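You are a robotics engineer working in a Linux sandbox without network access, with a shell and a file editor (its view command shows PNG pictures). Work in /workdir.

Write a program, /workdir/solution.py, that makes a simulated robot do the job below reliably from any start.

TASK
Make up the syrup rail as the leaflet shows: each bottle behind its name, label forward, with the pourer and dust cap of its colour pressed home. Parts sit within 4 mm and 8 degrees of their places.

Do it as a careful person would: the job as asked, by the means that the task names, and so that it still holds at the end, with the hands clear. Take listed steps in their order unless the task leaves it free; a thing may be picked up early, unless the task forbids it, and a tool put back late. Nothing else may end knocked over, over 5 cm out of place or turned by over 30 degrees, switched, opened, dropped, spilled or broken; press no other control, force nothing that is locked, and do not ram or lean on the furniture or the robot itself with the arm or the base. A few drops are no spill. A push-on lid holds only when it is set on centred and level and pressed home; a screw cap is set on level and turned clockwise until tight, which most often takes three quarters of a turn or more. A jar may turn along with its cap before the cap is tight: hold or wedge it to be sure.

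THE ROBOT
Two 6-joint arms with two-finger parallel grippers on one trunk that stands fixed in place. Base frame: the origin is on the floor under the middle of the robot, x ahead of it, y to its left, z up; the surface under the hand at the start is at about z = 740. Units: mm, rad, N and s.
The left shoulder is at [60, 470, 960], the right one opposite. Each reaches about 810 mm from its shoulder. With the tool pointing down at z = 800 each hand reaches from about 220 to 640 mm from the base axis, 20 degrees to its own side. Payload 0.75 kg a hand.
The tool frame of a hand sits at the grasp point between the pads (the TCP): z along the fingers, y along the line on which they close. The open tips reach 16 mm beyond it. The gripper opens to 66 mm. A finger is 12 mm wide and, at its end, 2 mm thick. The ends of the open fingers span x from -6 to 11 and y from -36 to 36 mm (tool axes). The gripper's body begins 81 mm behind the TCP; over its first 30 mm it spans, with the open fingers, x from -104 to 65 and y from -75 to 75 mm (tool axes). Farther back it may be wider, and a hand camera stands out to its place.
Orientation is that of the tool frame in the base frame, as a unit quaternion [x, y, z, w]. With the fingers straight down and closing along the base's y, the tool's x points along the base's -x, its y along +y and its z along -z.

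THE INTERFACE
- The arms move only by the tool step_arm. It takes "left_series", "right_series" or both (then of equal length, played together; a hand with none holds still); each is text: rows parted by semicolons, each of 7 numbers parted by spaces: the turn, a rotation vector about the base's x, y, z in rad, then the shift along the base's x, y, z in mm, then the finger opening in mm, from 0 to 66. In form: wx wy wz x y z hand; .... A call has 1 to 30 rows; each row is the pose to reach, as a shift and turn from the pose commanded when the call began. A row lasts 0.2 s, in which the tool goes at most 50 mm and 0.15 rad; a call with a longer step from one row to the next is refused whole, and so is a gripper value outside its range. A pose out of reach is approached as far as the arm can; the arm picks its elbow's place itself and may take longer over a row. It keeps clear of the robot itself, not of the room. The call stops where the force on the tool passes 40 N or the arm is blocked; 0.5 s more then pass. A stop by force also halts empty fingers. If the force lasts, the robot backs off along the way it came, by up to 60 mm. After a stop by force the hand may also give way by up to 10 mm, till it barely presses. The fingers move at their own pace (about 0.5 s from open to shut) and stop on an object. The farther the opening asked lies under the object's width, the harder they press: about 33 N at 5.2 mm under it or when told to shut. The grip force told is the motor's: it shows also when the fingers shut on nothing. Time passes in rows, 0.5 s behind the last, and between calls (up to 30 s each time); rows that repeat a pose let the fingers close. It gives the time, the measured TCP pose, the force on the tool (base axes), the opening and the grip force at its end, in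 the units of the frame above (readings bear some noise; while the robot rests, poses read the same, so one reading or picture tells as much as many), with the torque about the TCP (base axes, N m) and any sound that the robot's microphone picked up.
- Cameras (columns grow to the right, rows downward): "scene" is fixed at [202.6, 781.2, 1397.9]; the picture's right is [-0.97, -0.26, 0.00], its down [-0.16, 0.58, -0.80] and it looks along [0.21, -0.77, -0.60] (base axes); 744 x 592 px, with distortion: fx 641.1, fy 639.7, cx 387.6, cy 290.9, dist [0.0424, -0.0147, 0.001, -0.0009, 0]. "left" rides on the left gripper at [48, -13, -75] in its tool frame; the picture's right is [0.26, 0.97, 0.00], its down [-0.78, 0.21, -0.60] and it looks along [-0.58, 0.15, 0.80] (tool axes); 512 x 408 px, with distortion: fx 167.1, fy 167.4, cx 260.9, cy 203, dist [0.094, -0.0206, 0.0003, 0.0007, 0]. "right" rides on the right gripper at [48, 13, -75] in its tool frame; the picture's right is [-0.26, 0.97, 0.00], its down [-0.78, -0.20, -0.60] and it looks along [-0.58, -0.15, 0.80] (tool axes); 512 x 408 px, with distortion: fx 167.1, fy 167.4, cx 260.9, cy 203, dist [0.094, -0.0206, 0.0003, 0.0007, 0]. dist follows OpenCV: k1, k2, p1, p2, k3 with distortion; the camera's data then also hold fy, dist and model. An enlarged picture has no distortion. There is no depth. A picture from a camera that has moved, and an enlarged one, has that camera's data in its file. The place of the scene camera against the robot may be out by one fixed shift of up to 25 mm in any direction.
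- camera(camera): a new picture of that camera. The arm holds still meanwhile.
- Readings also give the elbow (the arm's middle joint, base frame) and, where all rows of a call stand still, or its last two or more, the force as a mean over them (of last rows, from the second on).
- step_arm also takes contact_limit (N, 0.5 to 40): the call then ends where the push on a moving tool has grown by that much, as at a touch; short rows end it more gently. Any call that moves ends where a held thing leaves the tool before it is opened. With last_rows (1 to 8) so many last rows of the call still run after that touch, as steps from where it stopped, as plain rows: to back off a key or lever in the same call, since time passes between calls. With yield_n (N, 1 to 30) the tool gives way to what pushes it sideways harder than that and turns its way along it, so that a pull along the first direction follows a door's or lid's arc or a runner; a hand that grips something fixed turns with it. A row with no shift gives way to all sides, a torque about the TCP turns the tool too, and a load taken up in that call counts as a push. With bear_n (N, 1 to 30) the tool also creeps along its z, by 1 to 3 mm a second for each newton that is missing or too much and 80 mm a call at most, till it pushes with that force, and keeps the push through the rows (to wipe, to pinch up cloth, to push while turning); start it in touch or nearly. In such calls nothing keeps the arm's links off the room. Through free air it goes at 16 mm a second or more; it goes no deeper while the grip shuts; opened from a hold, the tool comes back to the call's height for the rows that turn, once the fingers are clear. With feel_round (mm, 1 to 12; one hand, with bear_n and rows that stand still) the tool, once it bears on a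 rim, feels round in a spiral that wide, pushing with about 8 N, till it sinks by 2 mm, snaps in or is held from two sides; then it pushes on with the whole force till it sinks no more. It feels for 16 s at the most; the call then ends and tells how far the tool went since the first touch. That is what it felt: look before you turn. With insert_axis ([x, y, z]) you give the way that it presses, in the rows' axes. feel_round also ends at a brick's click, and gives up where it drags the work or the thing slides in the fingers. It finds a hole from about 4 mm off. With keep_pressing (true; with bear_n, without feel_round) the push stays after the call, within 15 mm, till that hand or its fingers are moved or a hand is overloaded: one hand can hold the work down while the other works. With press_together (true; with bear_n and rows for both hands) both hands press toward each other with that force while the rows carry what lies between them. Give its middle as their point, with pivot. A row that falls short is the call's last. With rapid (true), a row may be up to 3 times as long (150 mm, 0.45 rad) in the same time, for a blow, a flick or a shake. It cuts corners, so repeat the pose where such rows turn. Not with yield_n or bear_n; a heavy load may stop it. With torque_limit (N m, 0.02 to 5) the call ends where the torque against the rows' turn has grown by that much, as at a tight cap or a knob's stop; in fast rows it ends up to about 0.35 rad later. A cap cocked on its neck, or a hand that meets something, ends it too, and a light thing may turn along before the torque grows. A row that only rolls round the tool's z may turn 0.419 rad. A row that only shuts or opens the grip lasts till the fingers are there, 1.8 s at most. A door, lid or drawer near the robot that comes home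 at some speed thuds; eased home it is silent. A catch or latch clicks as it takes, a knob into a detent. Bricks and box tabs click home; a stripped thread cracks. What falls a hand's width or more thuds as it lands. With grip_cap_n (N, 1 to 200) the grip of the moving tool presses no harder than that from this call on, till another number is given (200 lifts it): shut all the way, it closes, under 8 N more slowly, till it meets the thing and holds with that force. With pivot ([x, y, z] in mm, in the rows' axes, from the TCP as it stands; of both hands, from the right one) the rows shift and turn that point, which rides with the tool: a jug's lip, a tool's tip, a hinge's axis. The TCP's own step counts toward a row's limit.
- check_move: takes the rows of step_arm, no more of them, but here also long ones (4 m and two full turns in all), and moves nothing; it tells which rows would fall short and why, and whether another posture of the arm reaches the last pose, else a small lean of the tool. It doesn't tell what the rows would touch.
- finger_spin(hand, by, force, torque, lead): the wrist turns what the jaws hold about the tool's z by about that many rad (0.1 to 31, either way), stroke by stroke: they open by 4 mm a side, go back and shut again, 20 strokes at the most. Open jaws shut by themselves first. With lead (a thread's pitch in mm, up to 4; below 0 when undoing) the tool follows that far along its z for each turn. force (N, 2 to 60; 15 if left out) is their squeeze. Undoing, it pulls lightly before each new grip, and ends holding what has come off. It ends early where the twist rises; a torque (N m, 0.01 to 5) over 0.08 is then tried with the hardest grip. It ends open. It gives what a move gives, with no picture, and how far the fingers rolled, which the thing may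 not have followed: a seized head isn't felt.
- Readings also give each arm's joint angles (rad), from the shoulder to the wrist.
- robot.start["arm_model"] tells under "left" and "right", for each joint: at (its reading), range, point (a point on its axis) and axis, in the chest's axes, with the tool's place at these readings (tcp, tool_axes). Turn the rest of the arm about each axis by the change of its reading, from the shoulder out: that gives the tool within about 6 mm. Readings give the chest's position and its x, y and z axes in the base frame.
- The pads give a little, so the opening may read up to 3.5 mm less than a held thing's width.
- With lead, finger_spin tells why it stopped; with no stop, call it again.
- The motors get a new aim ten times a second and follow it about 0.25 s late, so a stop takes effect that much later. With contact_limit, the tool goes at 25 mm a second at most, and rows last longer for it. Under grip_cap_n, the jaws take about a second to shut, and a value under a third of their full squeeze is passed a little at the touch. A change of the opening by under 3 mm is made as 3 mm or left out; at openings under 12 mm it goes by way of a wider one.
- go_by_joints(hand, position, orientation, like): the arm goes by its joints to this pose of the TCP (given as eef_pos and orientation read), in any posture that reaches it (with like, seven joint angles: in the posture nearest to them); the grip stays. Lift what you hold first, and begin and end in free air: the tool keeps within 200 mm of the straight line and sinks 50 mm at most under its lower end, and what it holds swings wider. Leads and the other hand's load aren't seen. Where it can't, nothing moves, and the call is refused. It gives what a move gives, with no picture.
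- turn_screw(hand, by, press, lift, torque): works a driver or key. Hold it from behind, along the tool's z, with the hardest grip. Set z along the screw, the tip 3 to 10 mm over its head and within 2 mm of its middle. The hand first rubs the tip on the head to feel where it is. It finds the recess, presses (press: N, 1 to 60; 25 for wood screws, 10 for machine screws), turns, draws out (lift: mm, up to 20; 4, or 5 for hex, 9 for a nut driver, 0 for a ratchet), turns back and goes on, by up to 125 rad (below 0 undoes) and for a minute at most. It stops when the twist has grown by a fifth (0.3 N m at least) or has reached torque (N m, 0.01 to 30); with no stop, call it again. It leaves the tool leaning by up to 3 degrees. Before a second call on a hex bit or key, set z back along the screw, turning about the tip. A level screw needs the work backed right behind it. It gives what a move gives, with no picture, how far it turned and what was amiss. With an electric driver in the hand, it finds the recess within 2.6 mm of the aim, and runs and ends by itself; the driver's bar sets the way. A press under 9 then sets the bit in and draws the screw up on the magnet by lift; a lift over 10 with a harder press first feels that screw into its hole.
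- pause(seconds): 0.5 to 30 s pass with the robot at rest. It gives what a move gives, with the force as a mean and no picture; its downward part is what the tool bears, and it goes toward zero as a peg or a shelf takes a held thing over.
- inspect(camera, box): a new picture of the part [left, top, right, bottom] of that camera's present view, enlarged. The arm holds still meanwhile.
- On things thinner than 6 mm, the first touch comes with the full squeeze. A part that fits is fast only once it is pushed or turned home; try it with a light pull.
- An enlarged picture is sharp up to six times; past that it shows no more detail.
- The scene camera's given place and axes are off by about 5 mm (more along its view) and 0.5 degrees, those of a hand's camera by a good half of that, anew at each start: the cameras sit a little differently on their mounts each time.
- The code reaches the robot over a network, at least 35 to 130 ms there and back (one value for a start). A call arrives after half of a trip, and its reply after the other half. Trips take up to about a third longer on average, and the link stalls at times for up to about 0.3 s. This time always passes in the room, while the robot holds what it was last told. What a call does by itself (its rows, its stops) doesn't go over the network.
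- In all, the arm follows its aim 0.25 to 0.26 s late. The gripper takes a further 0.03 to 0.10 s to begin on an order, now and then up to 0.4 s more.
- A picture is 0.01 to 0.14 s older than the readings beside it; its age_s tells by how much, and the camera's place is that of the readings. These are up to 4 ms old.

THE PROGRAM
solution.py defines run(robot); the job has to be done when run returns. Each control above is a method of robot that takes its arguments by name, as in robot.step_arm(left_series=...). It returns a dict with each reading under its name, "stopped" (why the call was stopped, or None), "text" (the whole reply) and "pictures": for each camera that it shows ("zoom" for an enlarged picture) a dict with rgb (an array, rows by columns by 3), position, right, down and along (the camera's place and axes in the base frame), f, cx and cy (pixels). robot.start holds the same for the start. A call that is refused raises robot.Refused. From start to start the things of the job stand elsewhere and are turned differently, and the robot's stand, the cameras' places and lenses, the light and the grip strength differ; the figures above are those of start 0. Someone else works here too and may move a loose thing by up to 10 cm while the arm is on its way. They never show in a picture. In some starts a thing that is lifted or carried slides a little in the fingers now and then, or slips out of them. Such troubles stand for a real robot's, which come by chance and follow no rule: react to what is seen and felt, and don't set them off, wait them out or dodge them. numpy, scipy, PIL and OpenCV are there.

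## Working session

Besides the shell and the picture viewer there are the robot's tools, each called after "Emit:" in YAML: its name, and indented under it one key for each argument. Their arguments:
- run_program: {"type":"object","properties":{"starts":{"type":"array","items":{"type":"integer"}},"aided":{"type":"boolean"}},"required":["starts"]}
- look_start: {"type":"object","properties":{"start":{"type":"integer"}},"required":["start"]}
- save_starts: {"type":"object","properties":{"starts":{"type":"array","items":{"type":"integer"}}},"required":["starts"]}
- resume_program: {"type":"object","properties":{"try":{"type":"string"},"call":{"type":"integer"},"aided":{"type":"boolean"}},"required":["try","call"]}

Start 0 reads:
time: 0.0
left_eef_pos: [360.9, 211.6, 1045.1]
left_orientation: [0.0, 1.0, 0.003, -0.005]
left_force: [0.8, 0.3, 0.5]
left_ft_torque: [0.0, 0.01, -0.02]
left_finger_gap: 65.9
left_gripper_force: 0.1
left_joint angles: [0.709, 0.134, 0.0, 1.452, 0.002, 1.569, 0.709]
left_elbow: [135.0, 405.0, 1249.2]
right_eef_pos: [339.9, -98.7, 1015.1]
right_orientation: [-0.001, 1.0, -0.004, -0.003]
right_force: [0.0, 0.3, 0.1]
right_ft_torque: [0.06, 0.03, 0.01]
right_finger_gap: 65.9
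right_gripper_force: 0.1
right_joint angles: [0.925, 0.382, 0.0, 1.194, -0.002, 1.578, 0.923]
right_elbow: [161.1, -337.0, 1216.0]
chest position: [-0.1, -0.1, 959.9]
chest axes: [[1.0, 0.0004, 0.0], [-0.0004, 1.0, 0.0], [0.0, 0.0, 1.0]]
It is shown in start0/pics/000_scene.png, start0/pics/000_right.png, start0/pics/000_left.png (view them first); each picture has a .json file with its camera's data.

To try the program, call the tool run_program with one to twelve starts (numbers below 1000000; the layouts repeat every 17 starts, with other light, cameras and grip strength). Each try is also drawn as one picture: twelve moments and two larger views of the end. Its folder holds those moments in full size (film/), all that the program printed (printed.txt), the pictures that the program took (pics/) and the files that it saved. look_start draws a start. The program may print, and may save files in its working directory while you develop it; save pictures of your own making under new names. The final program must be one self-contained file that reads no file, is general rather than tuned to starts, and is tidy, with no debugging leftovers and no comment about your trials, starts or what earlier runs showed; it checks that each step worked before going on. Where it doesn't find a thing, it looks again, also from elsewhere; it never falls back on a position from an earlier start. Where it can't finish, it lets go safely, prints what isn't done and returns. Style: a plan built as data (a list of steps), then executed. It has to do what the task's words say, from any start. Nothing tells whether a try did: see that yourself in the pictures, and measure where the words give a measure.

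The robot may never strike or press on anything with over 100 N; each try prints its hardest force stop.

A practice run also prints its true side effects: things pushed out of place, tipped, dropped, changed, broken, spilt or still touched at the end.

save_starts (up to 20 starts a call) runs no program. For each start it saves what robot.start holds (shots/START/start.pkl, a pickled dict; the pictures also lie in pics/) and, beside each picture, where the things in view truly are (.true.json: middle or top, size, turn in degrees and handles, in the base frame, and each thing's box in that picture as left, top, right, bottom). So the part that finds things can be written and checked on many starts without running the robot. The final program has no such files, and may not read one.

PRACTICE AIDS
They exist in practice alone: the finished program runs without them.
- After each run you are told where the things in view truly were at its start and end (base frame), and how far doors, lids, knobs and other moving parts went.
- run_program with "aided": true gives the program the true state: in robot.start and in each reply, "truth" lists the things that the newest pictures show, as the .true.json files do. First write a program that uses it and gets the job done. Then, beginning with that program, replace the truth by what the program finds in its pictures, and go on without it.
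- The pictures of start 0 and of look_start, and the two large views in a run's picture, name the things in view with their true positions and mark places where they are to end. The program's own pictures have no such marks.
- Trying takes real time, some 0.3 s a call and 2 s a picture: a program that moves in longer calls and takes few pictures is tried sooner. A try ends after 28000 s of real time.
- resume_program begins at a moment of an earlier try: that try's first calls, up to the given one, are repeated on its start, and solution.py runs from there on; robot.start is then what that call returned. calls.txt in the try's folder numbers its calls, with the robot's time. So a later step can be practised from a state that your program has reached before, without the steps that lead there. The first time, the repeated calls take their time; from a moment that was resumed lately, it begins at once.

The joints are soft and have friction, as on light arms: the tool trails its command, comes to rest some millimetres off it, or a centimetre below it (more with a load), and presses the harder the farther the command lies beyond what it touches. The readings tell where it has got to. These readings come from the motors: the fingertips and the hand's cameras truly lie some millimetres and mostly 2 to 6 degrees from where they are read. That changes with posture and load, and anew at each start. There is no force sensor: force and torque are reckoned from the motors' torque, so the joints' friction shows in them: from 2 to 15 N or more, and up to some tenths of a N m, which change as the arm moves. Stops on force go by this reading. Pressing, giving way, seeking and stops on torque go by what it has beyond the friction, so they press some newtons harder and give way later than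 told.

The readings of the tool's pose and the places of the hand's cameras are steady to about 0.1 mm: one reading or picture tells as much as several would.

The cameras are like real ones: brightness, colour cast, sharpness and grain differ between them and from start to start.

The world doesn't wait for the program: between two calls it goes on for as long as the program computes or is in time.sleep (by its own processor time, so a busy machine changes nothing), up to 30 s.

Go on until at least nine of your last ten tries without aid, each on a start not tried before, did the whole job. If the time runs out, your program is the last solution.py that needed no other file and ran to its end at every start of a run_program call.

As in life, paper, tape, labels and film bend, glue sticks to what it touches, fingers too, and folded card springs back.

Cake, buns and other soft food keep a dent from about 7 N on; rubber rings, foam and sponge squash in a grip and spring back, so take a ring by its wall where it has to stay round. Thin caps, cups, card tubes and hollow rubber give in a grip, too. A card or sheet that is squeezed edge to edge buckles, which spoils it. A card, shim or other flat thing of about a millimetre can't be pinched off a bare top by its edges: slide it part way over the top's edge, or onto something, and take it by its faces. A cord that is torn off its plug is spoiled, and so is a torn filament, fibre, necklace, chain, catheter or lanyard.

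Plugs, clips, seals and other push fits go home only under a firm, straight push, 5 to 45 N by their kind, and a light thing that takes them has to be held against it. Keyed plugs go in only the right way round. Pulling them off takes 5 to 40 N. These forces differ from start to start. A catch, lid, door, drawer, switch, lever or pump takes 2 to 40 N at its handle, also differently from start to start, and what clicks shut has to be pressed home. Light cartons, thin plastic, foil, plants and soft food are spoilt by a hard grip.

```bash
cd /workdir; ls -laR . | head -50; cat start0/pics/*.json; nproc; free -g; python3 -c "import cv2, scipy, numpy; print(cv2.__version__, scipy.__version__, numpy.__version__)"; pip list 2>/dev/null
```

```text
.:
total 16
drwxr-xr-x  4 agent agent 4096 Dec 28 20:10 .
drwxr-xr-x 22 root  root  4096 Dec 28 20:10 ..
drwxr-xr-x  2 agent agent 4096 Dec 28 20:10 pics
drwxr-xr-x  3 agent agent 4096 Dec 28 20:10 start0

./pics:
total 8
drwxr-xr-x 2 agent agent 4096 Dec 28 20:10 .
drwxr-xr-x 4 agent agent 4096 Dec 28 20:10 ..

./start0:
total 12
drwxr-xr-x 3 agent agent 4096 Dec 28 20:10 .
drwxr-xr-x 4 agent agent 4096 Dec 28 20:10 ..
drwxr-xr-x 2 agent agent 4096 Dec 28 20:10 pics

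./start0/pics:
total 1204
drwxr-xr-x 2 agent agent   4096 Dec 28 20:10 .
drwxr-xr-x 3 agent agent   4096 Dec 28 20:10 ..
-rw-r--r-- 1 agent agent    271 Jan  1  1970 000_left.json
-rw-r--r-- 1 agent agent 288710 Jan  1  1970 000_left.png
-rw-r--r-- 1 agent agent    274 Jan  1  1970 000_right.json
-rw-r--r-- 1 agent agent 287993 Jan  1  1970 000_right.png
-rw-r--r-- 1 agent agent    275 Jan  1  1970 000_scene.json
-rw-r--r-- 1 agent agent 629344 Jan  1  1970 000_scene.png
{"position": [313.4, 198.4, 1120.5], "right": [-0.2557, 0.9667, 0.008], "down": [0.7807, 0.2016, 0.5915], "along": [0.5703, 0.1574, -0.8062], "f": 167.1, "cx": 260.9, "cy": 203.0, "fy": 167.4, "dist": [0.094, -0.0206, 0.0003, 0.0007, 0], "model": "radial", "age_s": 0.02}{"position": [291.8, -85.0, 1090.8], "right": [0.2546, 0.967, -0.0109], "down": [0.7778, -0.1982, 0.5963], "along": [0.5746, -0.1603, -0.8026], "f": 167.1, "cx": 260.9, "cy": 203.0, "fy": 167.4, "dist": [0.094, -0.0206, 0.0003, 0.0007, 0], "model": "radial", "age_s": 0.036}{"position": [202.6, 781.2, 1397.9], "right": [-0.9656, -0.2602, 0.0], "down": [-0.1571, 0.5828, -0.7973], "along": [0.2074, -0.7698, -0.6036], "f": 641.1, "cx": 387.6, "cy": 290.9, "fy": 639.7, "dist": [0.0424, -0.0147, 0.001, -0.0009, 0], "model": "radial", "age_s": 0.038}2
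               total        used        free      shared  buff/cache   available
Mem:               3           0           3           0           0           3
Swap:              0           0           0
4.12.0 1.16.1 2.3.5
```

View /workdir/start0/pics/000_scene.png

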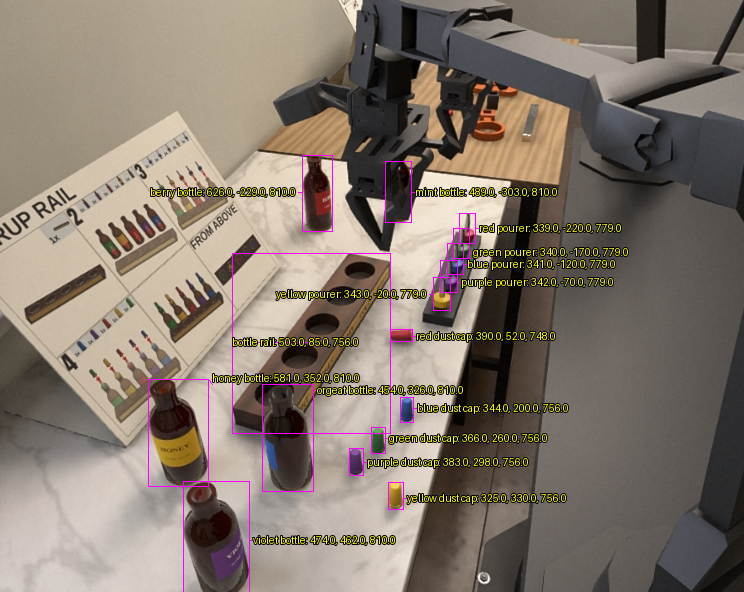

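View /workdir/start0/pics/000_right.png

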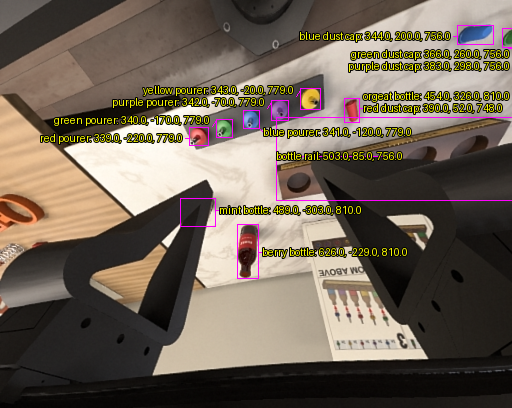

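View /workdir/start0/pics/000_left.png

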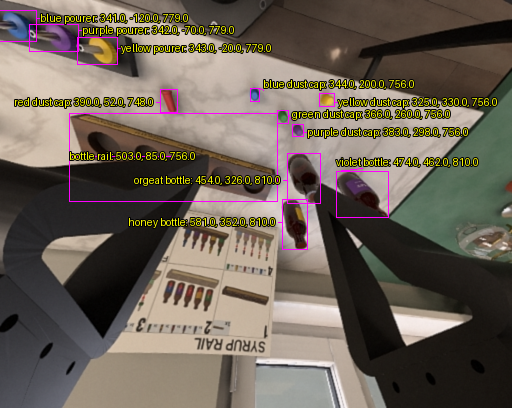

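Emit:
save_starts:
  starts: [0,1,2,3,4,5,6,7,8,9,10,11,12,13,14,15,16]

```text
shots/0: start.pkl, pics/000_scene.true.json, pics/000_right.true.json, pics/000_left.true.json
shots/1: start.pkl, pics/000_scene.true.json, pics/000_right.true.json, pics/000_left.true.json
shots/2: start.pkl, pics/000_scene.true.json, pics/000_right.true.json, pics/000_left.true.json
shots/3: start.pkl, pics/000_scene.true.json, pics/000_right.true.json, pics/000_left.true.json
shots/4: start.pkl, pics/000_scene.true.json, pics/000_right.true.json, pics/000_left.true.json
shots/5: start.pkl, pics/000_scene.true.json, pics/000_right.true.json, pics/000_left.true.json
shots/6: start.pkl, pics/000_scene.true.json, pics/000_right.true.json, pics/000_left.true.json
shots/7: start.pkl, pics/000_scene.true.json, pics/000_right.true.json, pics/000_left.true.json
shots/8: start.pkl, pics/000_scene.true.json, pics/000_right.true.json, pics/000_left.true.json
shots/9: start.pkl, pics/000_scene.true.json, pics/000_right.true.json, pics/000_left.true.json
shots/10: start.pkl, pics/000_scene.true.json, pics/000_right.true.json, pics/000_left.true.json
shots/11: start.pkl, pics/000_scene.true.json, pics/000_right.true.json, pics/000_left.true.json
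shots/12: start.pkl, pics/000_scene.true.json, pics/000_right.true.json, pics/000_left.true.json
shots/13: start.pkl, pics/000_scene.true.json, pics/000_right.true.json, pics/000_left.true.json
shots/14: start.pkl, pics/000_scene.true.json, pics/000_right.true.json, pics/000_left.true.json
shots/15: start.pkl, pics/000_scene.true.json, pics/000_right.true.json, pics/000_left.true.json
shots/16: start.pkl, pics/000_scene.true.json, pics/000_right.true.json, pics/000_left.true.json
```

```bash
cd /workdir; ls -R shots/0; cat shots/0/pics/000_scene.true.json; python3 -c "
import pickle
d=pickle.load(open('shots/0/start.pkl','rb'))
for k,v in d.items():
    if k=='pictures':
        for c,p in v.items():
            print(c,{a:(b.shape if a=='rgb' else b) for a,b in p.items()})
    else: print(k,repr(v))
"
```

```text
shots/0:
pics
start.pkl

shots/0/pics:
000_left.json
000_left.png
000_left.true.json
000_right.json
000_right.png
000_right.true.json
000_scene.json
000_scene.png
000_scene.true.json
{"time_s": 0.0, "things": [{"name": "bottle rail", "centre": [503.0, 85.0, 756.0], "size": [380.0, 76.0, 32.0], "yaw": -95.0, "tilt": 0, "foot_top_z": [740.0, 772.0], "box": [232, 253, 390, 433]}, {"name": "mint bottle", "centre": [489.0, -303.0, 810.0], "size": [50.0, 50.0, 140.0], "yaw": 22.0, "tilt": 0, "foot_top_z": [740.0, 880.0], "box": [385, 161, 411, 222]}, {"name": "honey bottle", "centre": [581.0, 352.0, 810.0], "size": [50.0, 50.0, 140.0], "yaw": -153.0, "tilt": 0, "foot_top_z": [740.0, 880.0], "box": [148, 379, 208, 486]}, {"name": "berry bottle", "centre": [626.0, -229.0, 810.0], "size": [50.0, 50.0, 140.0], "yaw": -98.0, "tilt": 0, "foot_top_z": [740.0, 880.0], "box": [302, 155, 332, 231]}, {"name": "violet bottle", "centre": [474.0, 462.0, 810.0], "size": [50.0, 50.0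, 140.0], "yaw": -86.0, "tilt": 0, "foot_top_z": [740.0, 880.0], "box": [183, 481, 249, 599]}, {"name": "orgeat bottle", "centre": [454.0, 326.0, 810.0], "size": [50.0, 50.0, 140.0], "yaw": 103.0, "tilt": 0, "foot_top_z": [740.0, 880.0], "box": [262, 384, 313, 491]}, {"name": "green pourer", "centre": [340.0, -170.0, 779.0], "size": [27.0, 27.0, 68.0], "yaw": -91.0, "tilt": 0, "foot_top_z": [745.0, 813.0], "box": [453, 228, 469, 258]}, {"name": "green dust cap", "centre": [366.0, 260.0, 756.0], "size": [18.0, 18.0, 32.0], "yaw": -95.0, "tilt": 0, "foot_top_z": [740.0, 772.0], "box": [371, 427, 385, 453]}, {"name": "yellow pourer", "centre": [343.0, -20.0, 779.0], "size": [27.0, 27.0, 68.0], "yaw": -91.0, "tilt": 0, "foot_top_z": [745.0, 813.0], "box": [433, 277, 450, 310]}, {"name": "yellow dust cap", "centre": [325.0, 330.0, 756.0], "size": [18.0, 18.0, 32.0], "yaw": -94.0, "tilt": 0, "foot_top_z": [740.0, 772.0], "box": [388, 482, 403, 509]}, {"name": "red pourer", "centre": [339.0, -220.0, 779.0], "size": [27.0, 27.0, 68.0], "yaw": -91.0, "tilt": 0, "foot_top_z": [745.0, 813.0], "box": [459, 213, 475, 243]}, {"name": "red dust cap", "centre": [390.0, 52.0, 748.0], "size": [18.0, 18.0, 32.0], "yaw": 13.0, "tilt": 93, "foot_top_z": [738.0, 758.0], "box": [390, 329, 412, 341]}, {"name": "purple pourer", "centre": [342.0, -70.0, 779.0], "size": [27.0, 27.0, 68.0], "yaw": -91.0, "tilt": 0, "foot_top_z": [745.0, 813.0], "box": [440, 260, 457, 292]}, {"name": "purple dust cap", "centre": [383.0, 298.0, 756.0], "size": [18.0, 18.0, 32.0], "yaw": -94.0, "tilt": 0, "foot_top_z": [740.0, 772.0], "box": [349, 448, 363, 475]}, {"name": "blue pourer", "centre": [341.0, -120.0, 779.0], "size": [27.0, 27.0, 68.0], "yaw": -91.0, "tilt": 0, "foot_top_z": [745.0, 813.0], "box": [447, 243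, 463, 274]}, {"name": "blue dust cap", "centre": [344.0, 200.0, 756.0], "size": [18.0, 18.0, 32.0], "yaw": -88.0, "tilt": 0, "foot_top_z": [740.0, 772.0], "box": [400, 397, 413, 422]}]}stopped None
text 'time: 0.0\nleft_eef_pos: [360.9, 211.6, 1045.1]\nleft_orientation: [0.0, 1.0, 0.003, -0.005]\nleft_force: [0.8, 0.3, 0.5]\nleft_ft_torque: [0.0, 0.01, -0.02]\nleft_finger_gap: 65.9\nleft_gripper_force: 0.1\nleft_joint angles: [0.709, 0.134, 0.0, 1.452, 0.002, 1.569, 0.709]\nleft_elbow: [135.0, 405.0, 1249.2]\nright_eef_pos: [339.9, -98.7, 1015.1]\nright_orientation: [-0.001, 1.0, -0.004, -0.003]\nright_force: [0.0, 0.3, 0.1]\nright_ft_torque: [0.06, 0.03, 0.01]\nright_finger_gap: 65.9\nright_gripper_force: 0.1\nright_joint angles: [0.925, 0.382, 0.0, 1.194, -0.002, 1.578, 0.923]\nright_elbow: [161.1, -337.0, 1216.0]\nchest position: [-0.1, -0.1, 959.9]\nchest axes: [[1.0, 0.0004, 0.0], [-0.0004, 1.0, 0.0], [0.0, 0.0, 1.0]]'
time 0.0
left_eef_pos [360.9, 211.6, 1045.1]
left_orientation [0.0, 1.0, 0.003, -0.005]
left_force [0.8, 0.3, 0.5]
left_ft_torque [0.0, 0.01, -0.02]
left_finger_gap 65.9
left_gripper_force 0.1
left_joint angles [0.709, 0.134, 0.0, 1.452, 0.002, 1.569, 0.709]
left_elbow [135.0, 405.0, 1249.2]
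right_eef_pos [339.9, -98.7, 1015.1]
right_orientation [-0.001, 1.0, -0.004, -0.003]
right_force [0.0, 0.3, 0.1]
right_ft_torque [0.06, 0.03, 0.01]
right_finger_gap 65.9
right_gripper_force 0.1
right_joint angles [0.925, 0.382, 0.0, 1.194, -0.002, 1.578, 0.923]
right_elbow [161.1, -337.0, 1216.0]
chest position [-0.1, -0.1, 959.9]
chest axes [[1.0, 0.0004, 0.0], [-0.0004, 1.0, 0.0], [0.0, 0.0, 1.0]]
scene {'position': array([ 202.6,  781.2, 1397.9]), 'right': array([-0.9656, -0.2602,  0.    ]), 'down': array([-0.1571,  0.5828, -0.7973]), 'along': array([ 0.2074, -0.7698, -0.6036]), 'f': 641.1, 'cx': 387.6, 'cy': 290.9, 'fy': 639.7, 'dist': array([ 0.0424, -0.0147,  0.001 , -0.0009,  0.    ]), 'model': 'radial', 'age_s': 0.038, 'rgb': (592, 744, 3)}
right {'position': array([ 291.8,  -85. , 1090.8]), 'right': array([ 0.2546,  0.967 , -0.0109]), 'down': array([ 0.7778, -0.1982,  0.5963]), 'along': array([ 0.5746, -0.1603, -0.8026]), 'f': 167.1, 'cx': 260.9, 'cy': 203.0, 'fy': 167.4, 'dist': array([ 0.094 , -0.0206,  0.0003,  0.0007,  0.    ]), 'model': 'radial', 'age_s': 0.036, 'rgb': (408, 512, 3)}
left {'position': array([ 313.4,  198.4, 1120.5]), 'right': array([-0.2557,  0.9667,  0.008 ]), 'down': array([0.7807, 0.2016, 0.5915]), 'along': array([ 0.5703,  0.1574, -0.8062]), 'f': 167.1, 'cx': 260.9, 'cy': 203.0, 'fy': 167.4, 'dist': array([ 0.094 , -0.0206,  0.0003,  0.0007,  0.    ]), 'model': 'radial', 'age_s': 0.02, 'rgb': (408, 512, 3)}
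arm_model {'left': {'at': [0.70878, 0.13439, 0.0, 1.45142, 0.00209, 1.5687, 0.70808], 'range': [[-3.05433, 3.05433], [-1.81514, 1.22173], [0.0, 0.0], [0.03491, 3.10669], [-3.05433, 3.05433], [-1.8326, 2.19911], [-3.05433, 3.05433]], 'point': [[60.0, 470.0, -48.0], [60.0, 470.0, 0.0], [60.0, 470.0, 0.0], [135.3, 405.4, 289.3], [287.1, 275.3, 286.3], [363.0, 210.2, 284.9], [361.9, 210.9, 180.1]], 'axis': [[0.0, 0.0, -1.0], [0.6509, 0.7592, 0.0], [0.0, 0.0, 0.0], [0.6509, 0.7592, 0.0], [-0.7591, 0.6508, 0.0149], [0.6509, 0.7592, -0.0021], [0.0111, -0.0067, 0.9999]], 'slides': [False, False, False, False, False, False, False], 'tcp': [360.9, 211.5, 85.1], 'tool_axes': [[-0.9999, -0.0001, 0.0103], [0.0, 1.0, 0.0067], [-0.0103, 0.0067, -0.9999]]}, 'right': {'at': [0.9252, 0.38153, 0.0, 1.19415, -0.00105, 1.5769, 0.92258], 'range': [[-3.05433, 3.05433], [-1.81514, 1.22173], [0.0, 0.0], [0.03491, 3.10669], [-3.05433, 3.05433], [-1.8326, 2.19911], [-3.05433, 3.05433]], 'point': [[60.0, -470.0, -48.1], [60.0, -470.0, 0.0], [60.0, -470.0, 0.0], [160.5, -336.6, 256.2], [280.8, -176.9, 255.3], [341.0, -97.0, 254.8], [340.4, -98.0, 150.0]], 'axis': [[0.0, 0.0, 1.0], [-0.7987, 0.6017, 0.0], [0.0, 0.0, 0.0], [-0.7987, 0.6017, 0.0], [0.6017, 0.7987, -0.0049], [-0.7987, 0.6017, -0.0011], [-0.0058, -0.0095, -0.9999]], 'slides': [False, False, False, False, False, False, False], 'tcp': [339.9, -98.9, 55.0], 'tool_axes': [[-1.0, -0.0018, 0.005], [-0.0018, 1.0, -0.0095], [-0.005, -0.0095, -0.9999]]}}
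```

```bash
cd /workdir; mkdir -p tmp; cat > tmp/mont.py <<'E'
import pickle, cv2, numpy as np
ims=[]
for s in range(17):
    d=pickle.load(open(f'shots/{s}/start.pkl','rb'))
    im=d['pictures']['scene']['rgb'][:,:,::-1].copy()
    print(s,im.shape,np.round(d['pictures']['scene']['position']),d['pictures']['scene']['along'],d['pictures']['scene']['f'],d['left_eef_pos'],d['right_eef_pos'],d['chest position'], d['pictures']['left']['f'], d['pictures']['left']['rgb'].shape)
    cv2.putText(im,str(s),(10,30),0,1,(0,0,255),2)
    ims.append(im)
while len(ims)%4: ims.append(np.zeros_like(ims[0]))
for k in range(len(ims)//4):
    a=ims[4*k:4*k+4]
    cv2.imwrite(f'tmp/m{k}.png',np.vstack([np.hstack(a[:2]),np.hstack(a[2:])]))
E
python3 tmp/mont.py
```

```text
0 (592, 744, 3) [ 203.  781. 1398.] [ 0.2074 -0.7698 -0.6036] 641.1 [360.9, 211.6, 1045.1] [339.9, -98.7, 1015.1] [-0.1, -0.1, 959.9] 167.1 (408, 512, 3)
1 (592, 744, 3) [  113. -1087.  1553.] [ 0.3166  0.7776 -0.5433] 804.3 [285.3, 53.8, 1059.3] [353.8, -222.6, 1018.2] [-0.0, -0.2, 960.0] 167.1 (408, 512, 3)
2 (592, 744, 3) [ -46.  880. 2157.] [ 0.3036 -0.5605 -0.7705] 804.3 [337.2, 109.6, 1001.4] [421.3, -232.7, 987.3] [0.0, -0.0, 959.9] 167.1 (408, 512, 3)
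3 (592, 744, 3) [ -31. -599. 1835.] [ 0.3951  0.484  -0.7808] 804.3 [321.3, 149.0, 1011.3] [368.1, -198.6, 1008.3] [0.0, 0.1, 959.9] 167.1 (408, 512, 3)
4 (592, 744, 3) [ 123. -691. 1438.] [ 0.2987  0.6622 -0.6872] 770.4 [273.6, 96.1, 1064.0] [339.9, -244.3, 1083.8] [-0.1, 0.1, 959.9] 167.1 (408, 512, 3)
5 (592, 744, 3) [ 285. -640. 1374.] [ 0.2525  0.7386 -0.6251] 731.7 [410.3, 224.8, 992.5] [342.7, -88.5, 979.8] [0.1, 0.2, 960.0] 167.1 (408, 512, 3)
6 (592, 744, 3) [ 220. -736. 1441.] [ 0.2275  0.7496 -0.6216] 716.9 [334.0, 117.9, 991.1] [371.5, -191.7, 1019.4] [0.0, 0.1, 960.0] 167.1 (408, 512, 3)
7 (592, 744, 3) [ -50. -744. 1777.] [ 0.3599  0.5678 -0.7403] 804.3 [340.9, 95.4, 1013.8] [330.9, -255.8, 1031.2] [0.0, 0.2, 960.1] 167.1 (408, 512, 3)
8 (592, 744, 3) [  -7.  532. 1804.] [ 0.3742 -0.5569 -0.7415] 804.3 [353.6, -4.8, 956.2] [382.4, -312.1, 1069.2] [-0.0, -0.0, 960.0] 167.1 (408, 512, 3)
9 (592, 744, 3) [ -130. -1154.  1962.] [ 0.3583  0.6455 -0.6745] 804.3 [344.7, 81.1, 1021.3] [350.0, -282.4, 986.8] [0.0, -0.2, 960.0] 167.1 (408, 512, 3)
10 (592, 744, 3) [-428. -895. 2074.] [ 0.4845  0.4824 -0.7297] 804.3 [290.5, -2.7, 1040.4] [370.8, -334.3, 990.2] [0.1, 0.1, 959.9] 167.1 (408, 512, 3)
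11 (592, 744, 3) [ 237.   -9. 1717.] [ 0.1943 -0.0232 -0.9807] 635.3 [350.0, 49.8, 956.9] [453.9, -326.9, 1033.0] [-0.0, 0.0, 959.9] 167.1 (408, 512, 3)
12 (592, 744, 3) [-536.  728. 2059.] [ 0.5569 -0.4875 -0.6724] 804.3 [349.6, 57.7, 1018.7] [394.8, -412.2, 982.8] [-0.1, -0.1, 960.1] 167.1 (408, 512, 3)
13 (592, 744, 3) [-140. -877. 2157.] [ 0.3603  0.4769 -0.8017] 804.3 [353.5, 10.0, 955.8] [383.3, -370.8, 1064.1] [0.1, -0.0, 959.8] 167.1 (408, 512, 3)
14 (592, 744, 3) [ 262.  573. 1452.] [ 0.2153 -0.6964 -0.6846] 583.8 [289.4, 24.7, 1043.8] [425.9, -373.6, 1080.7] [0.1, -0.1, 959.9] 167.1 (408, 512, 3)
15 (592, 744, 3) [ -20.  922. 2080.] [ 0.2622 -0.6422 -0.7203] 804.3 [352.3, 32.0, 985.0] [434.1, -351.7, 1056.3] [-0.0, 0.1, 960.1] 167.1 (408, 512, 3)
16 (592, 744, 3) [ -360. -1202.  1719.] [ 0.4309  0.7303 -0.53  ] 804.3 [351.6, 40.3, 993.0] [416.4, -290.1, 1033.6] [-0.0, -0.1, 960.1] 167.1 (408, 512, 3)
```

View /workdir/tmp/m0.png

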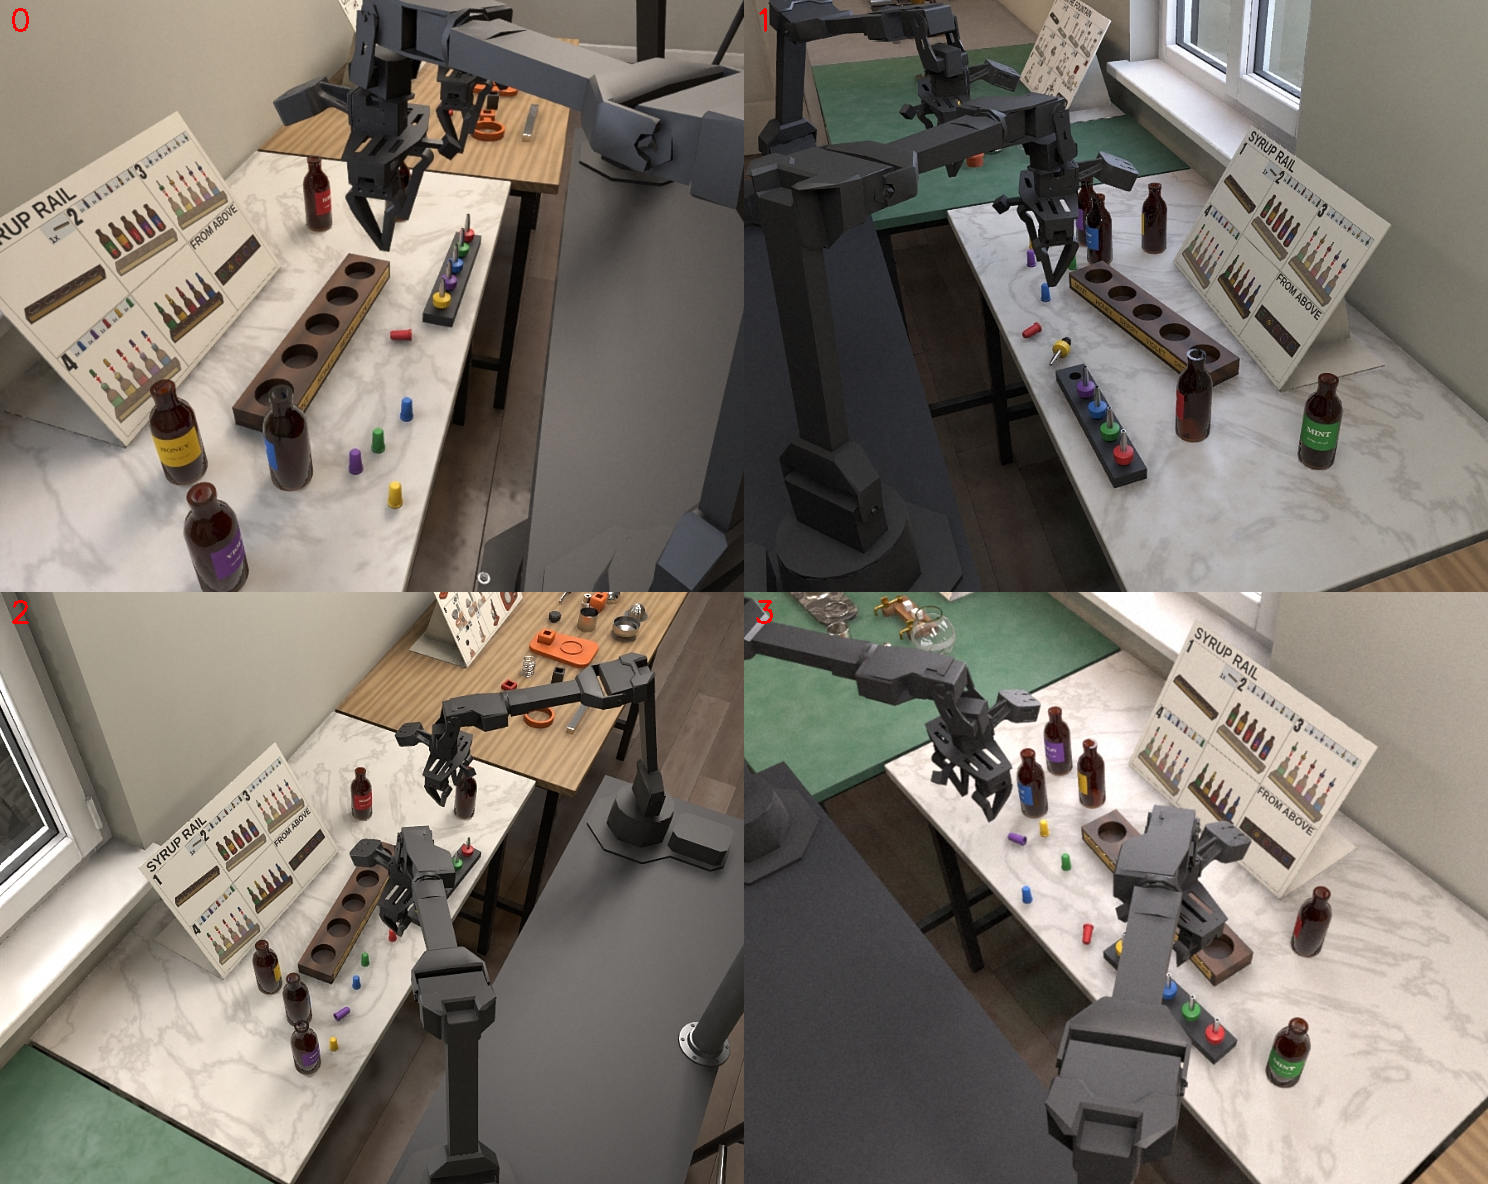

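View /workdir/tmp/m1.png

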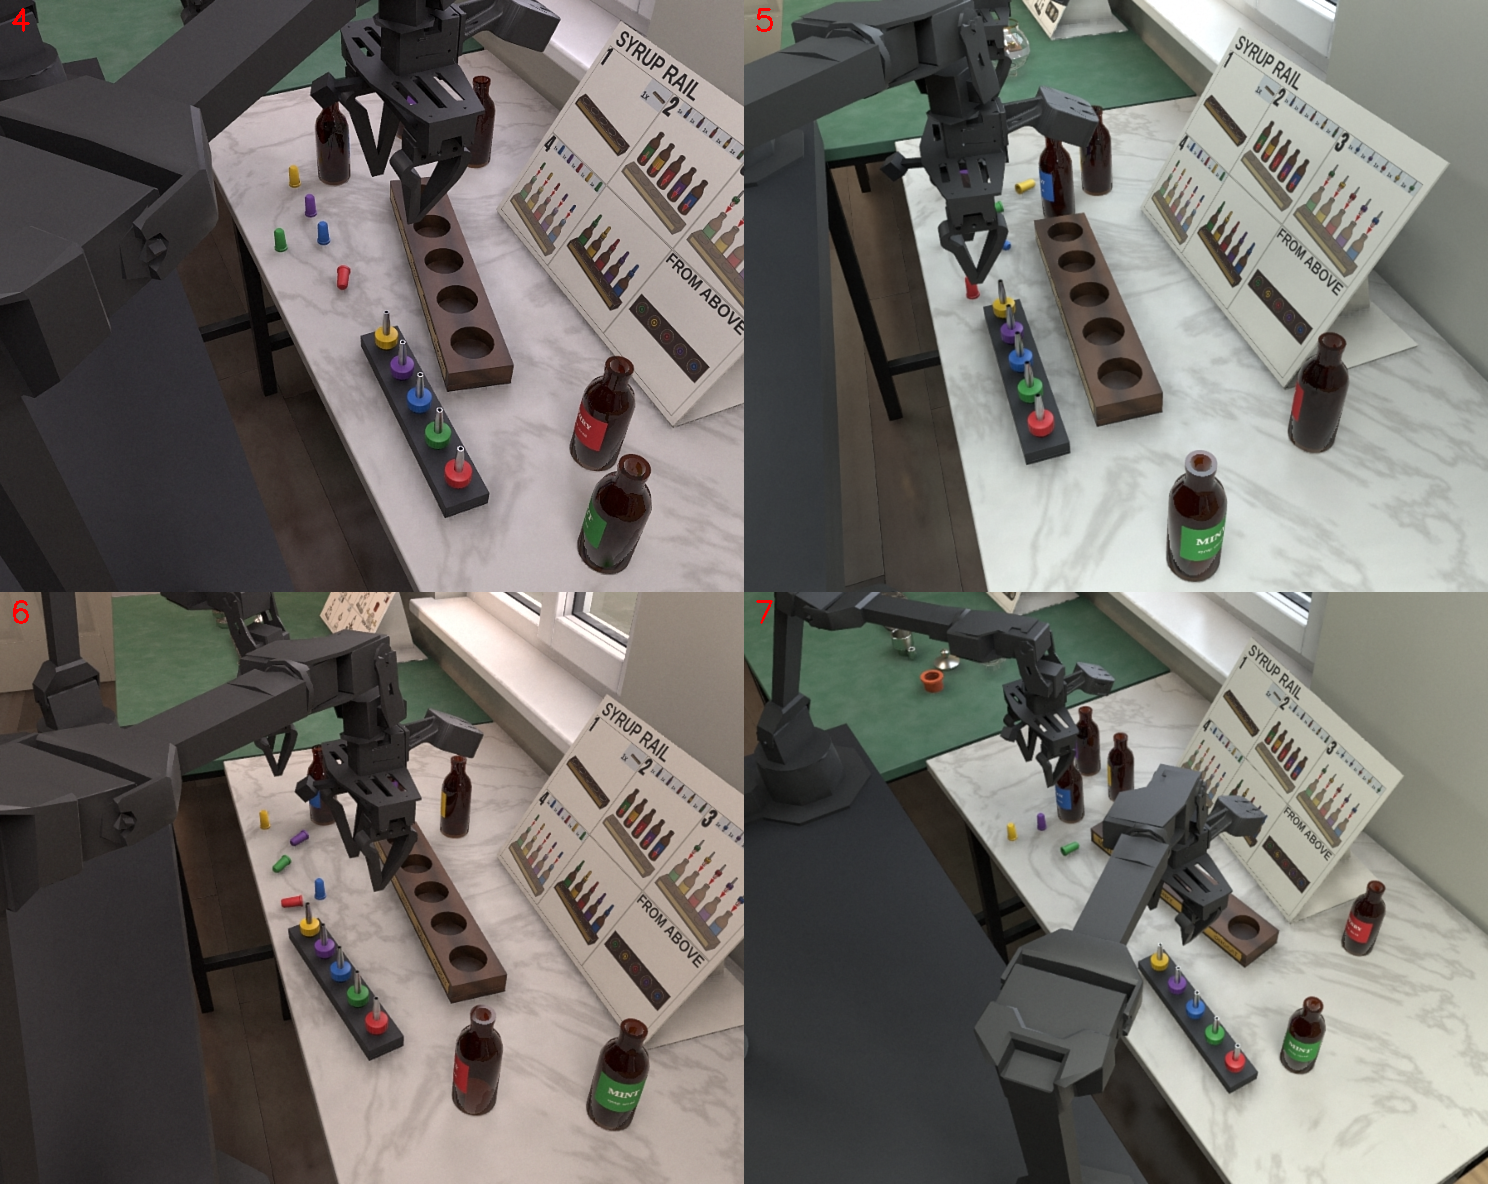

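View /workdir/tmp/m2.png

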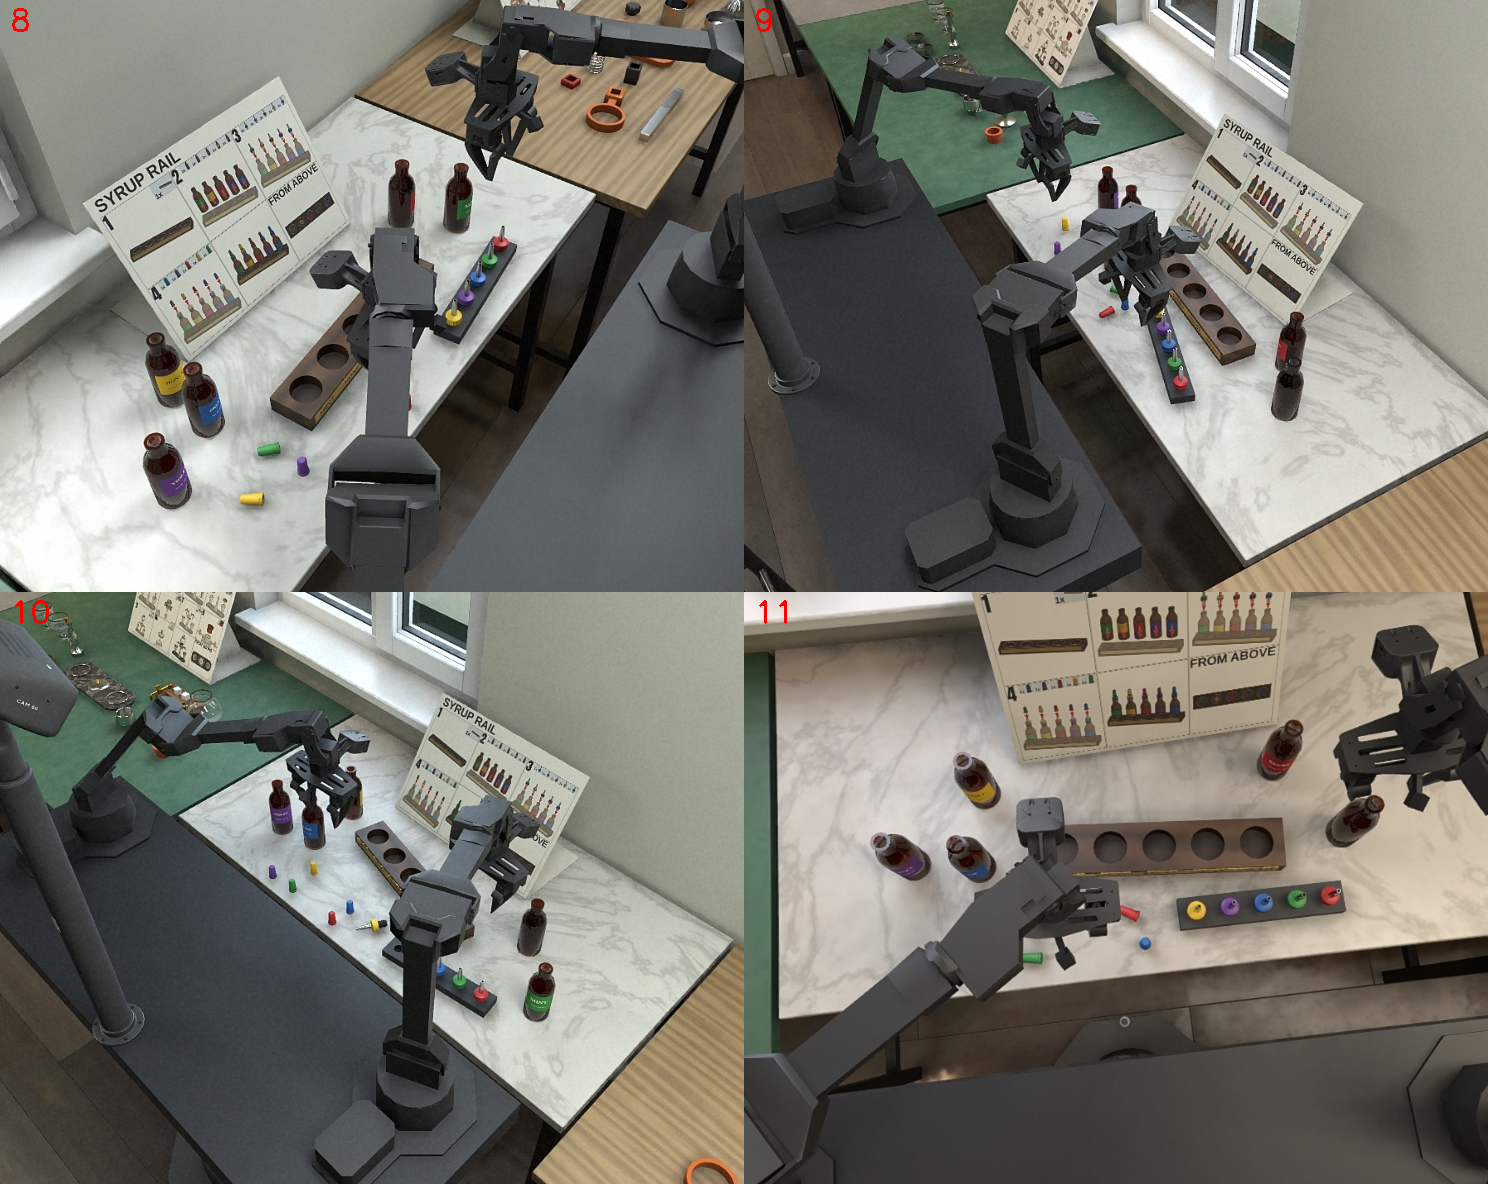

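```bash
cd /workdir; cat > tmp/tr.py <<'E'
import json
for s in range(17):
    T={}
    for c in ['scene','left','right']:
        for t in json.load(open(f'shots/{s}/pics/000_{c}.true.json'))['things']:
            T[t['name']]=t
    print('---',s,len(T))
    def f(t): return f"{t['name'].split()[0][:3]}({t['centre'][0]:.0f},{t['centre'][1]:.0f},{t['centre'][2]:.0f} y{t['yaw']:.0f}"+(f" T{t['tilt']}" if t['tilt'] else '')+')'
    for k in ['rail','bottle','pourer','cap']:
        print(k,' '.join(f(t) for n,t in sorted(T.items()) if n.endswith(k)), {tuple(t['size']) for n,t in T.items() if n.endswith(k)})
    print([n for n in T if not n.endswith(('rail','bottle','pourer','cap'))])
E
python3 tmp/tr.py
```

```text
--- 0 16
rail bot(503,85,756 y-95) {(380.0, 76.0, 32.0)}
bottle ber(626,-229,810 y-98) hon(581,352,810 y-153) min(489,-303,810 y22) org(454,326,810 y103) vio(474,462,810 y-86) {(50.0, 50.0, 140.0)}
pourer blu(341,-120,779 y-91) gre(340,-170,779 y-91) pur(342,-70,779 y-91) red(339,-220,779 y-91) yel(343,-20,779 y-91) {(27.0, 27.0, 68.0)}
cap blu(344,200,756 y-88) gre(366,260,756 y-95) pur(383,298,756 y-94) red(390,52,748 y13 T93) yel(325,330,756 y-94) {(18.0, 18.0, 32.0)}
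[]
--- 1 16
rail bot(572,-42,756 y-76) {(380.0, 76.0, 32.0)}
bottle ber(529,-309,810 y-129) hon(693,209,810 y-144) min(664,-422,810 y-43) org(575,205,810 y-91) vio(582,288,810 y-111) {(50.0, 50.0, 140.0)}
pourer blu(407,-245,779 y-90) gre(407,-295,779 y-90) pur(406,-195,779 y-90) red(407,-345,779 y-90) yel(404,-69,753 y-132 T91) {(27.0, 27.0, 68.0)}
cap blu(436,110,756 y-111) gre(517,198,756 y-67) pur(446,239,756 y-89) red(380,12,748 y-156 T93) yel(470,307,756 y-63) {(18.0, 18.0, 32.0)}
[]
--- 2 16
rail bot(538,-28,756 y-85) {(380.0, 76.0, 32.0)}
bottle ber(672,-301,810 y-125) hon(595,218,810 y-39) min(454,-421,810 y-11) org(501,254,810 y-4) vio(433,332,810 y-90) {(50.0, 50.0, 140.0)}
pourer blu(393,-185,779 y-95) gre(389,-235,779 y-95) pur(398,-135,779 y-95) red(384,-284,779 y-95) yel(402,-85,779 y-95) {(27.0, 27.0, 68.0)}
cap blu(438,137,756 y-124) gre(449,80,756 y-93) pur(428,210,748 y-111 T93) red(429,-3,756 y-89) yel(407,279,756 y-83) {(18.0, 18.0, 32.0)}
[]
--- 3 16
rail bot(549,3,756 y-94) {(380.0, 76.0, 32.0)}
bottle ber(667,-221,810 y-165) hon(598,260,810 y-125) min(477,-353,810 y-68) org(500,307,810 y-103) vio(602,369,810 y-78) {(50.0, 50.0, 140.0)}
pourer blu(426,-156,779 y-88) gre(428,-206,779 y-88) pur(423,-106,779 y-88) red(430,-256,779 y-88) yel(421,-56,779 y-88) {(27.0, 27.0, 68.0)}
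cap blu(369,141,756 y-86) gre(463,158,756 y-128) pur(429,262,748 y114 T93) red(400,15,748 y-134 T93) yel(479,247,756 y-113) {(18.0, 18.0, 32.0)}
[]
--- 4 16
rail bot(504,-25,756 y-104) {(380.0, 76.0, 32.0)}
bottle ber(525,-338,810 y-104) hon(679,207,810 y-129) min(469,-435,810 y-133) org(458,254,810 y122) vio(618,321,810 y-53) {(50.0, 50.0, 140.0)}
pourer blu(375,-220,779 y-93) gre(373,-270,779 y-93) pur(378,-170,779 y-93) red(370,-320,779 y-93) yel(380,-120,779 y-93) {(27.0, 27.0, 68.0)}
cap blu(387,113,756 y-108) gre(327,123,756 y-66) pur(392,181,756 y-84) red(380,21,748 y-115 T93) yel(395,260,756 y-119) {(18.0, 18.0, 32.0)}
[]
--- 5 16
rail bot(486,63,756 y-93) {(380.0, 76.0, 32.0)}
bottle ber(653,-214,810 y-146) hon(588,360,810 y-153) min(476,-306,810 y14) org(509,308,810 y-96) vio(396,436,810 y-63) {(50.0, 50.0, 140.0)}
pourer blu(378,-26,779 y-90) gre(377,-76,779 y-90) pur(378,24,779 y-90) red(377,-126,779 y-90) yel(378,74,779 y-90) {(27.0, 27.0, 68.0)}
cap blu(406,248,748 y-58 T93) gre(411,342,748 y-172 T93) pur(339,288,756 y-118) red(348,150,756 y-91) yel(477,394,748 y28 T93) {(18.0, 18.0, 32.0)}
[]
--- 6 16
rail bot(531,25,756 y-91) {(380.0, 76.0, 32.0)}
bottle ber(462,-306,810 y-116) hon(642,211,810 y-135) min(598,-368,810 y-22) org(435,318,810 y-92) vio(552,290,810 y-61) {(50.0, 50.0, 140.0)}
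pourer blu(362,-94,779 y-79) gre(371,-143,779 y-79) pur(352,-45,779 y-79) red(381,-192,779 y-79) yel(342,4,779 y-79) {(27.0, 27.0, 68.0)}
cap blu(378,104,756 y-65) gre(334,193,748 y-138 T93) pur(376,257,748 y-148 T93) red(332,93,748 y170 T93) yel(330,324,756 y-124) {(18.0, 18.0, 32.0)}
[]
--- 7 16
rail bot(522,-15,756 y-81) {(380.0, 76.0, 32.0)}
bottle ber(695,-269,810 y-95) hon(565,242,810 y-149) min(478,-378,810 y-57) org(457,245,810 y-92) vio(552,345,810 y-146) {(50.0, 50.0, 140.0)}
pourer blu(391,-245,779 y-92) gre(389,-295,779 y-92) pur(393,-196,779 y-92) red(387,-345,779 y-92) yel(395,-146,779 y-92) {(27.0, 27.0, 68.0)}
cap blu(355,4,756 y-75) gre(410,163,748 y6 T93) pur(395,245,756 y-111) red(393,-43,748 y-98 T93) yel(338,250,756 y-74) {(18.0, 18.0, 32.0)}
[]
--- 8 16
rail bot(516,-143,756 y-87) {(380.0, 76.0, 32.0)}
bottle ber(616,-424,810 y-36) hon(688,113,810 y-97) min(523,-475,810 y-85) org(606,123,810 y-72) vio(567,236,810 y-78) {(50.0, 50.0, 140.0)}
pourer blu(406,-348,779 y-84) gre(411,-398,779 y-84) pur(401,-298,779 y-84) red(416,-447,779 y-84) yel(396,-248,779 y-84) {(27.0, 27.0, 68.0)}
cap blu(433,-127,756 y-71) gre(498,109,748 y45 T93) pur(437,105,756 y-79) red(375,-72,756 y-78) yel(466,184,748 y33 T93) {(18.0, 18.0, 32.0)}
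[]
--- 9 16
rail bot(591,-103,756 y-94) {(380.0, 76.0, 32.0)}
bottle ber(656,-352,810 y-130) hon(582,164,810 y-38) min(579,-443,810 y143) org(494,80,810 y171) vio(569,256,810 y77) {(50.0, 50.0, 140.0)}
pourer blu(460,-213,779 y-108) gre(445,-261,779 y-108) pur(475,-166,779 y-108) red(429,-308,779 y-108) yel(491,-118,779 y-108) {(27.0, 27.0, 68.0)}
cap blu(451,-46,756 y-79) gre(459,1,748 y-59 T93) pur(401,190,756 y-102) red(405,-48,748 y-174 T93) yel(457,265,756 y-74) {(18.0, 18.0, 32.0)}
[]
--- 10 16
rail bot(470,-75,756 y-105) {(380.0, 76.0, 32.0)}
bottle ber(516,-370,810 y97) hon(544,194,810 y76) min(399,-478,810 y-61) org(410,181,810 y-87) vio(390,274,810 y-35) {(50.0, 50.0, 140.0)}
pourer blu(324,-289,779 y-83) gre(330,-339,779 y-83) pur(318,-240,779 y-83) red(336,-388,779 y-83) yel(317,-103,753 y149 T91) {(27.0, 27.0, 68.0)}
cap blu(322,-33,756 y-88) gre(275,103,756 y-64) pur(271,167,756 y-99) red(273,-29,756 y-65) yel(344,110,756 y-85) {(18.0, 18.0, 32.0)}
[]
--- 11 16
rail bot(479,-95,756 y-95) {(380.0, 76.0, 32.0)}
bottle ber(596,-293,810 y-107) hon(602,166,810 y-97) min(475,-383,810 y49) org(484,183,810 y-105) vio(499,282,810 y-86) {(50.0, 50.0, 140.0)}
pourer blu(373,-237,779 y-90) gre(373,-287,779 y-90) pur(373,-187,779 y-90) red(373,-337,779 y-90) yel(373,-137,779 y-90) {(27.0, 27.0, 68.0)}
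cap blu(336,-57,756 y-79) gre(334,116,748 y82 T93) pur(380,178,756 y-93) red(385,-37,748 y61 T93) yel(374,110,756 y-108) {(18.0, 18.0, 32.0)}
[]
--- 12 16
rail bot(534,-101,756 y-98) {(380.0, 76.0, 32.0)}
bottle ber(588,-385,810 y-110) hon(564,171,810 y-130) min(601,-474,810 y-57) org(453,216,810 y64) vio(411,303,810 y-41) {(50.0, 50.0, 140.0)}
pourer blu(362,-293,779 y-76) gre(373,-342,779 y-76) pur(350,-245,779 y-76) red(385,-390,779 y-76) yel(364,-91,753 y159 T91) {(27.0, 27.0, 68.0)}
cap blu(433,-12,748 y-157 T93) gre(339,96,756 y-97) pur(471,123,756 y-75) red(429,45,748 y-22 T93) yel(341,198,756 y-117) {(18.0, 18.0, 32.0)}
[]
--- 13 16
rail bot(575,-92,756 y-91) {(380.0, 76.0, 32.0)}
bottle ber(609,-370,810 y-129) hon(589,171,810 y-150) min(522,-412,810 y37) org(484,221,810 y-62) vio(437,318,810 y28) {(50.0, 50.0, 140.0)}
pourer blu(422,-295,779 y-102) gre(412,-344,779 y-102) pur(432,-246,779 y-102) red(402,-393,779 y-102) yel(451,-99,753 y165 T91) {(27.0, 27.0, 68.0)}
cap blu(466,-33,756 y-86) gre(501,113,756 y-100) pur(506,56,756 y-119) red(419,-28,748 y28 T93) yel(442,111,748 y4 T93) {(18.0, 18.0, 32.0)}
[]
--- 14 16
rail bot(543,-104,756 y-87) {(380.0, 76.0, 32.0)}
bottle ber(629,-355,810 y-126) hon(551,155,810 y58) min(448,-452,810 y-42) org(429,113,810 y162) vio(454,314,810 y-60) {(50.0, 50.0, 140.0)}
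pourer blu(428,-253,779 y-95) gre(424,-303,779 y-95) pur(432,-204,779 y-95) red(420,-353,779 y-95) yel(436,-154,779 y-95) {(27.0, 27.0, 68.0)}
cap blu(450,-58,756 y-80) gre(325,-27,756 y-88) pur(424,37,748 y53 T93) red(364,-84,756 y-107) yel(446,200,756 y-124) {(18.0, 18.0, 32.0)}
[]
--- 15 16
rail bot(534,-141,756 y-105) {(380.0, 76.0, 32.0)}
bottle ber(697,-380,810 y110) hon(559,159,810 y60) min(560,-474,810 y-68) org(466,142,810 y-41) vio(531,265,810 y7) {(50.0, 50.0, 140.0)}
pourer blu(365,-248,779 y-91) gre(364,-298,779 y-91) pur(366,-198,779 y-91) red(364,-348,779 y-91) yel(367,-148,779 y-91) {(27.0, 27.0, 68.0)}
cap blu(411,-41,756 y-53) gre(410,20,748 y135 T93) pur(340,113,756 y-100) red(367,-83,756 y-117) yel(381,184,756 y-101) {(18.0, 18.0, 32.0)}
[]
--- 16 16
rail bot(458,-50,756 y-80) {(380.0, 76.0, 32.0)}
bottle ber(520,-339,810 y-127) hon(632,170,810 y-152) min(434,-306,810 y-157) org(401,214,810 y-146) vio(463,334,810 y-78) {(50.0, 50.0, 140.0)}
pourer blu(338,-252,779 y-90) gre(338,-302,779 y-90) pur(338,-202,779 y-90) red(338,-352,779 y-90) yel(338,-152,779 y-90) {(27.0, 27.0, 68.0)}
cap blu(330,31,748 y-164 T93) gre(286,148,756 y-94) pur(359,286,748 y117 T93) red(282,-7,756 y-92) yel(280,280,756 y-56) {(18.0, 18.0, 32.0)}
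[]
```

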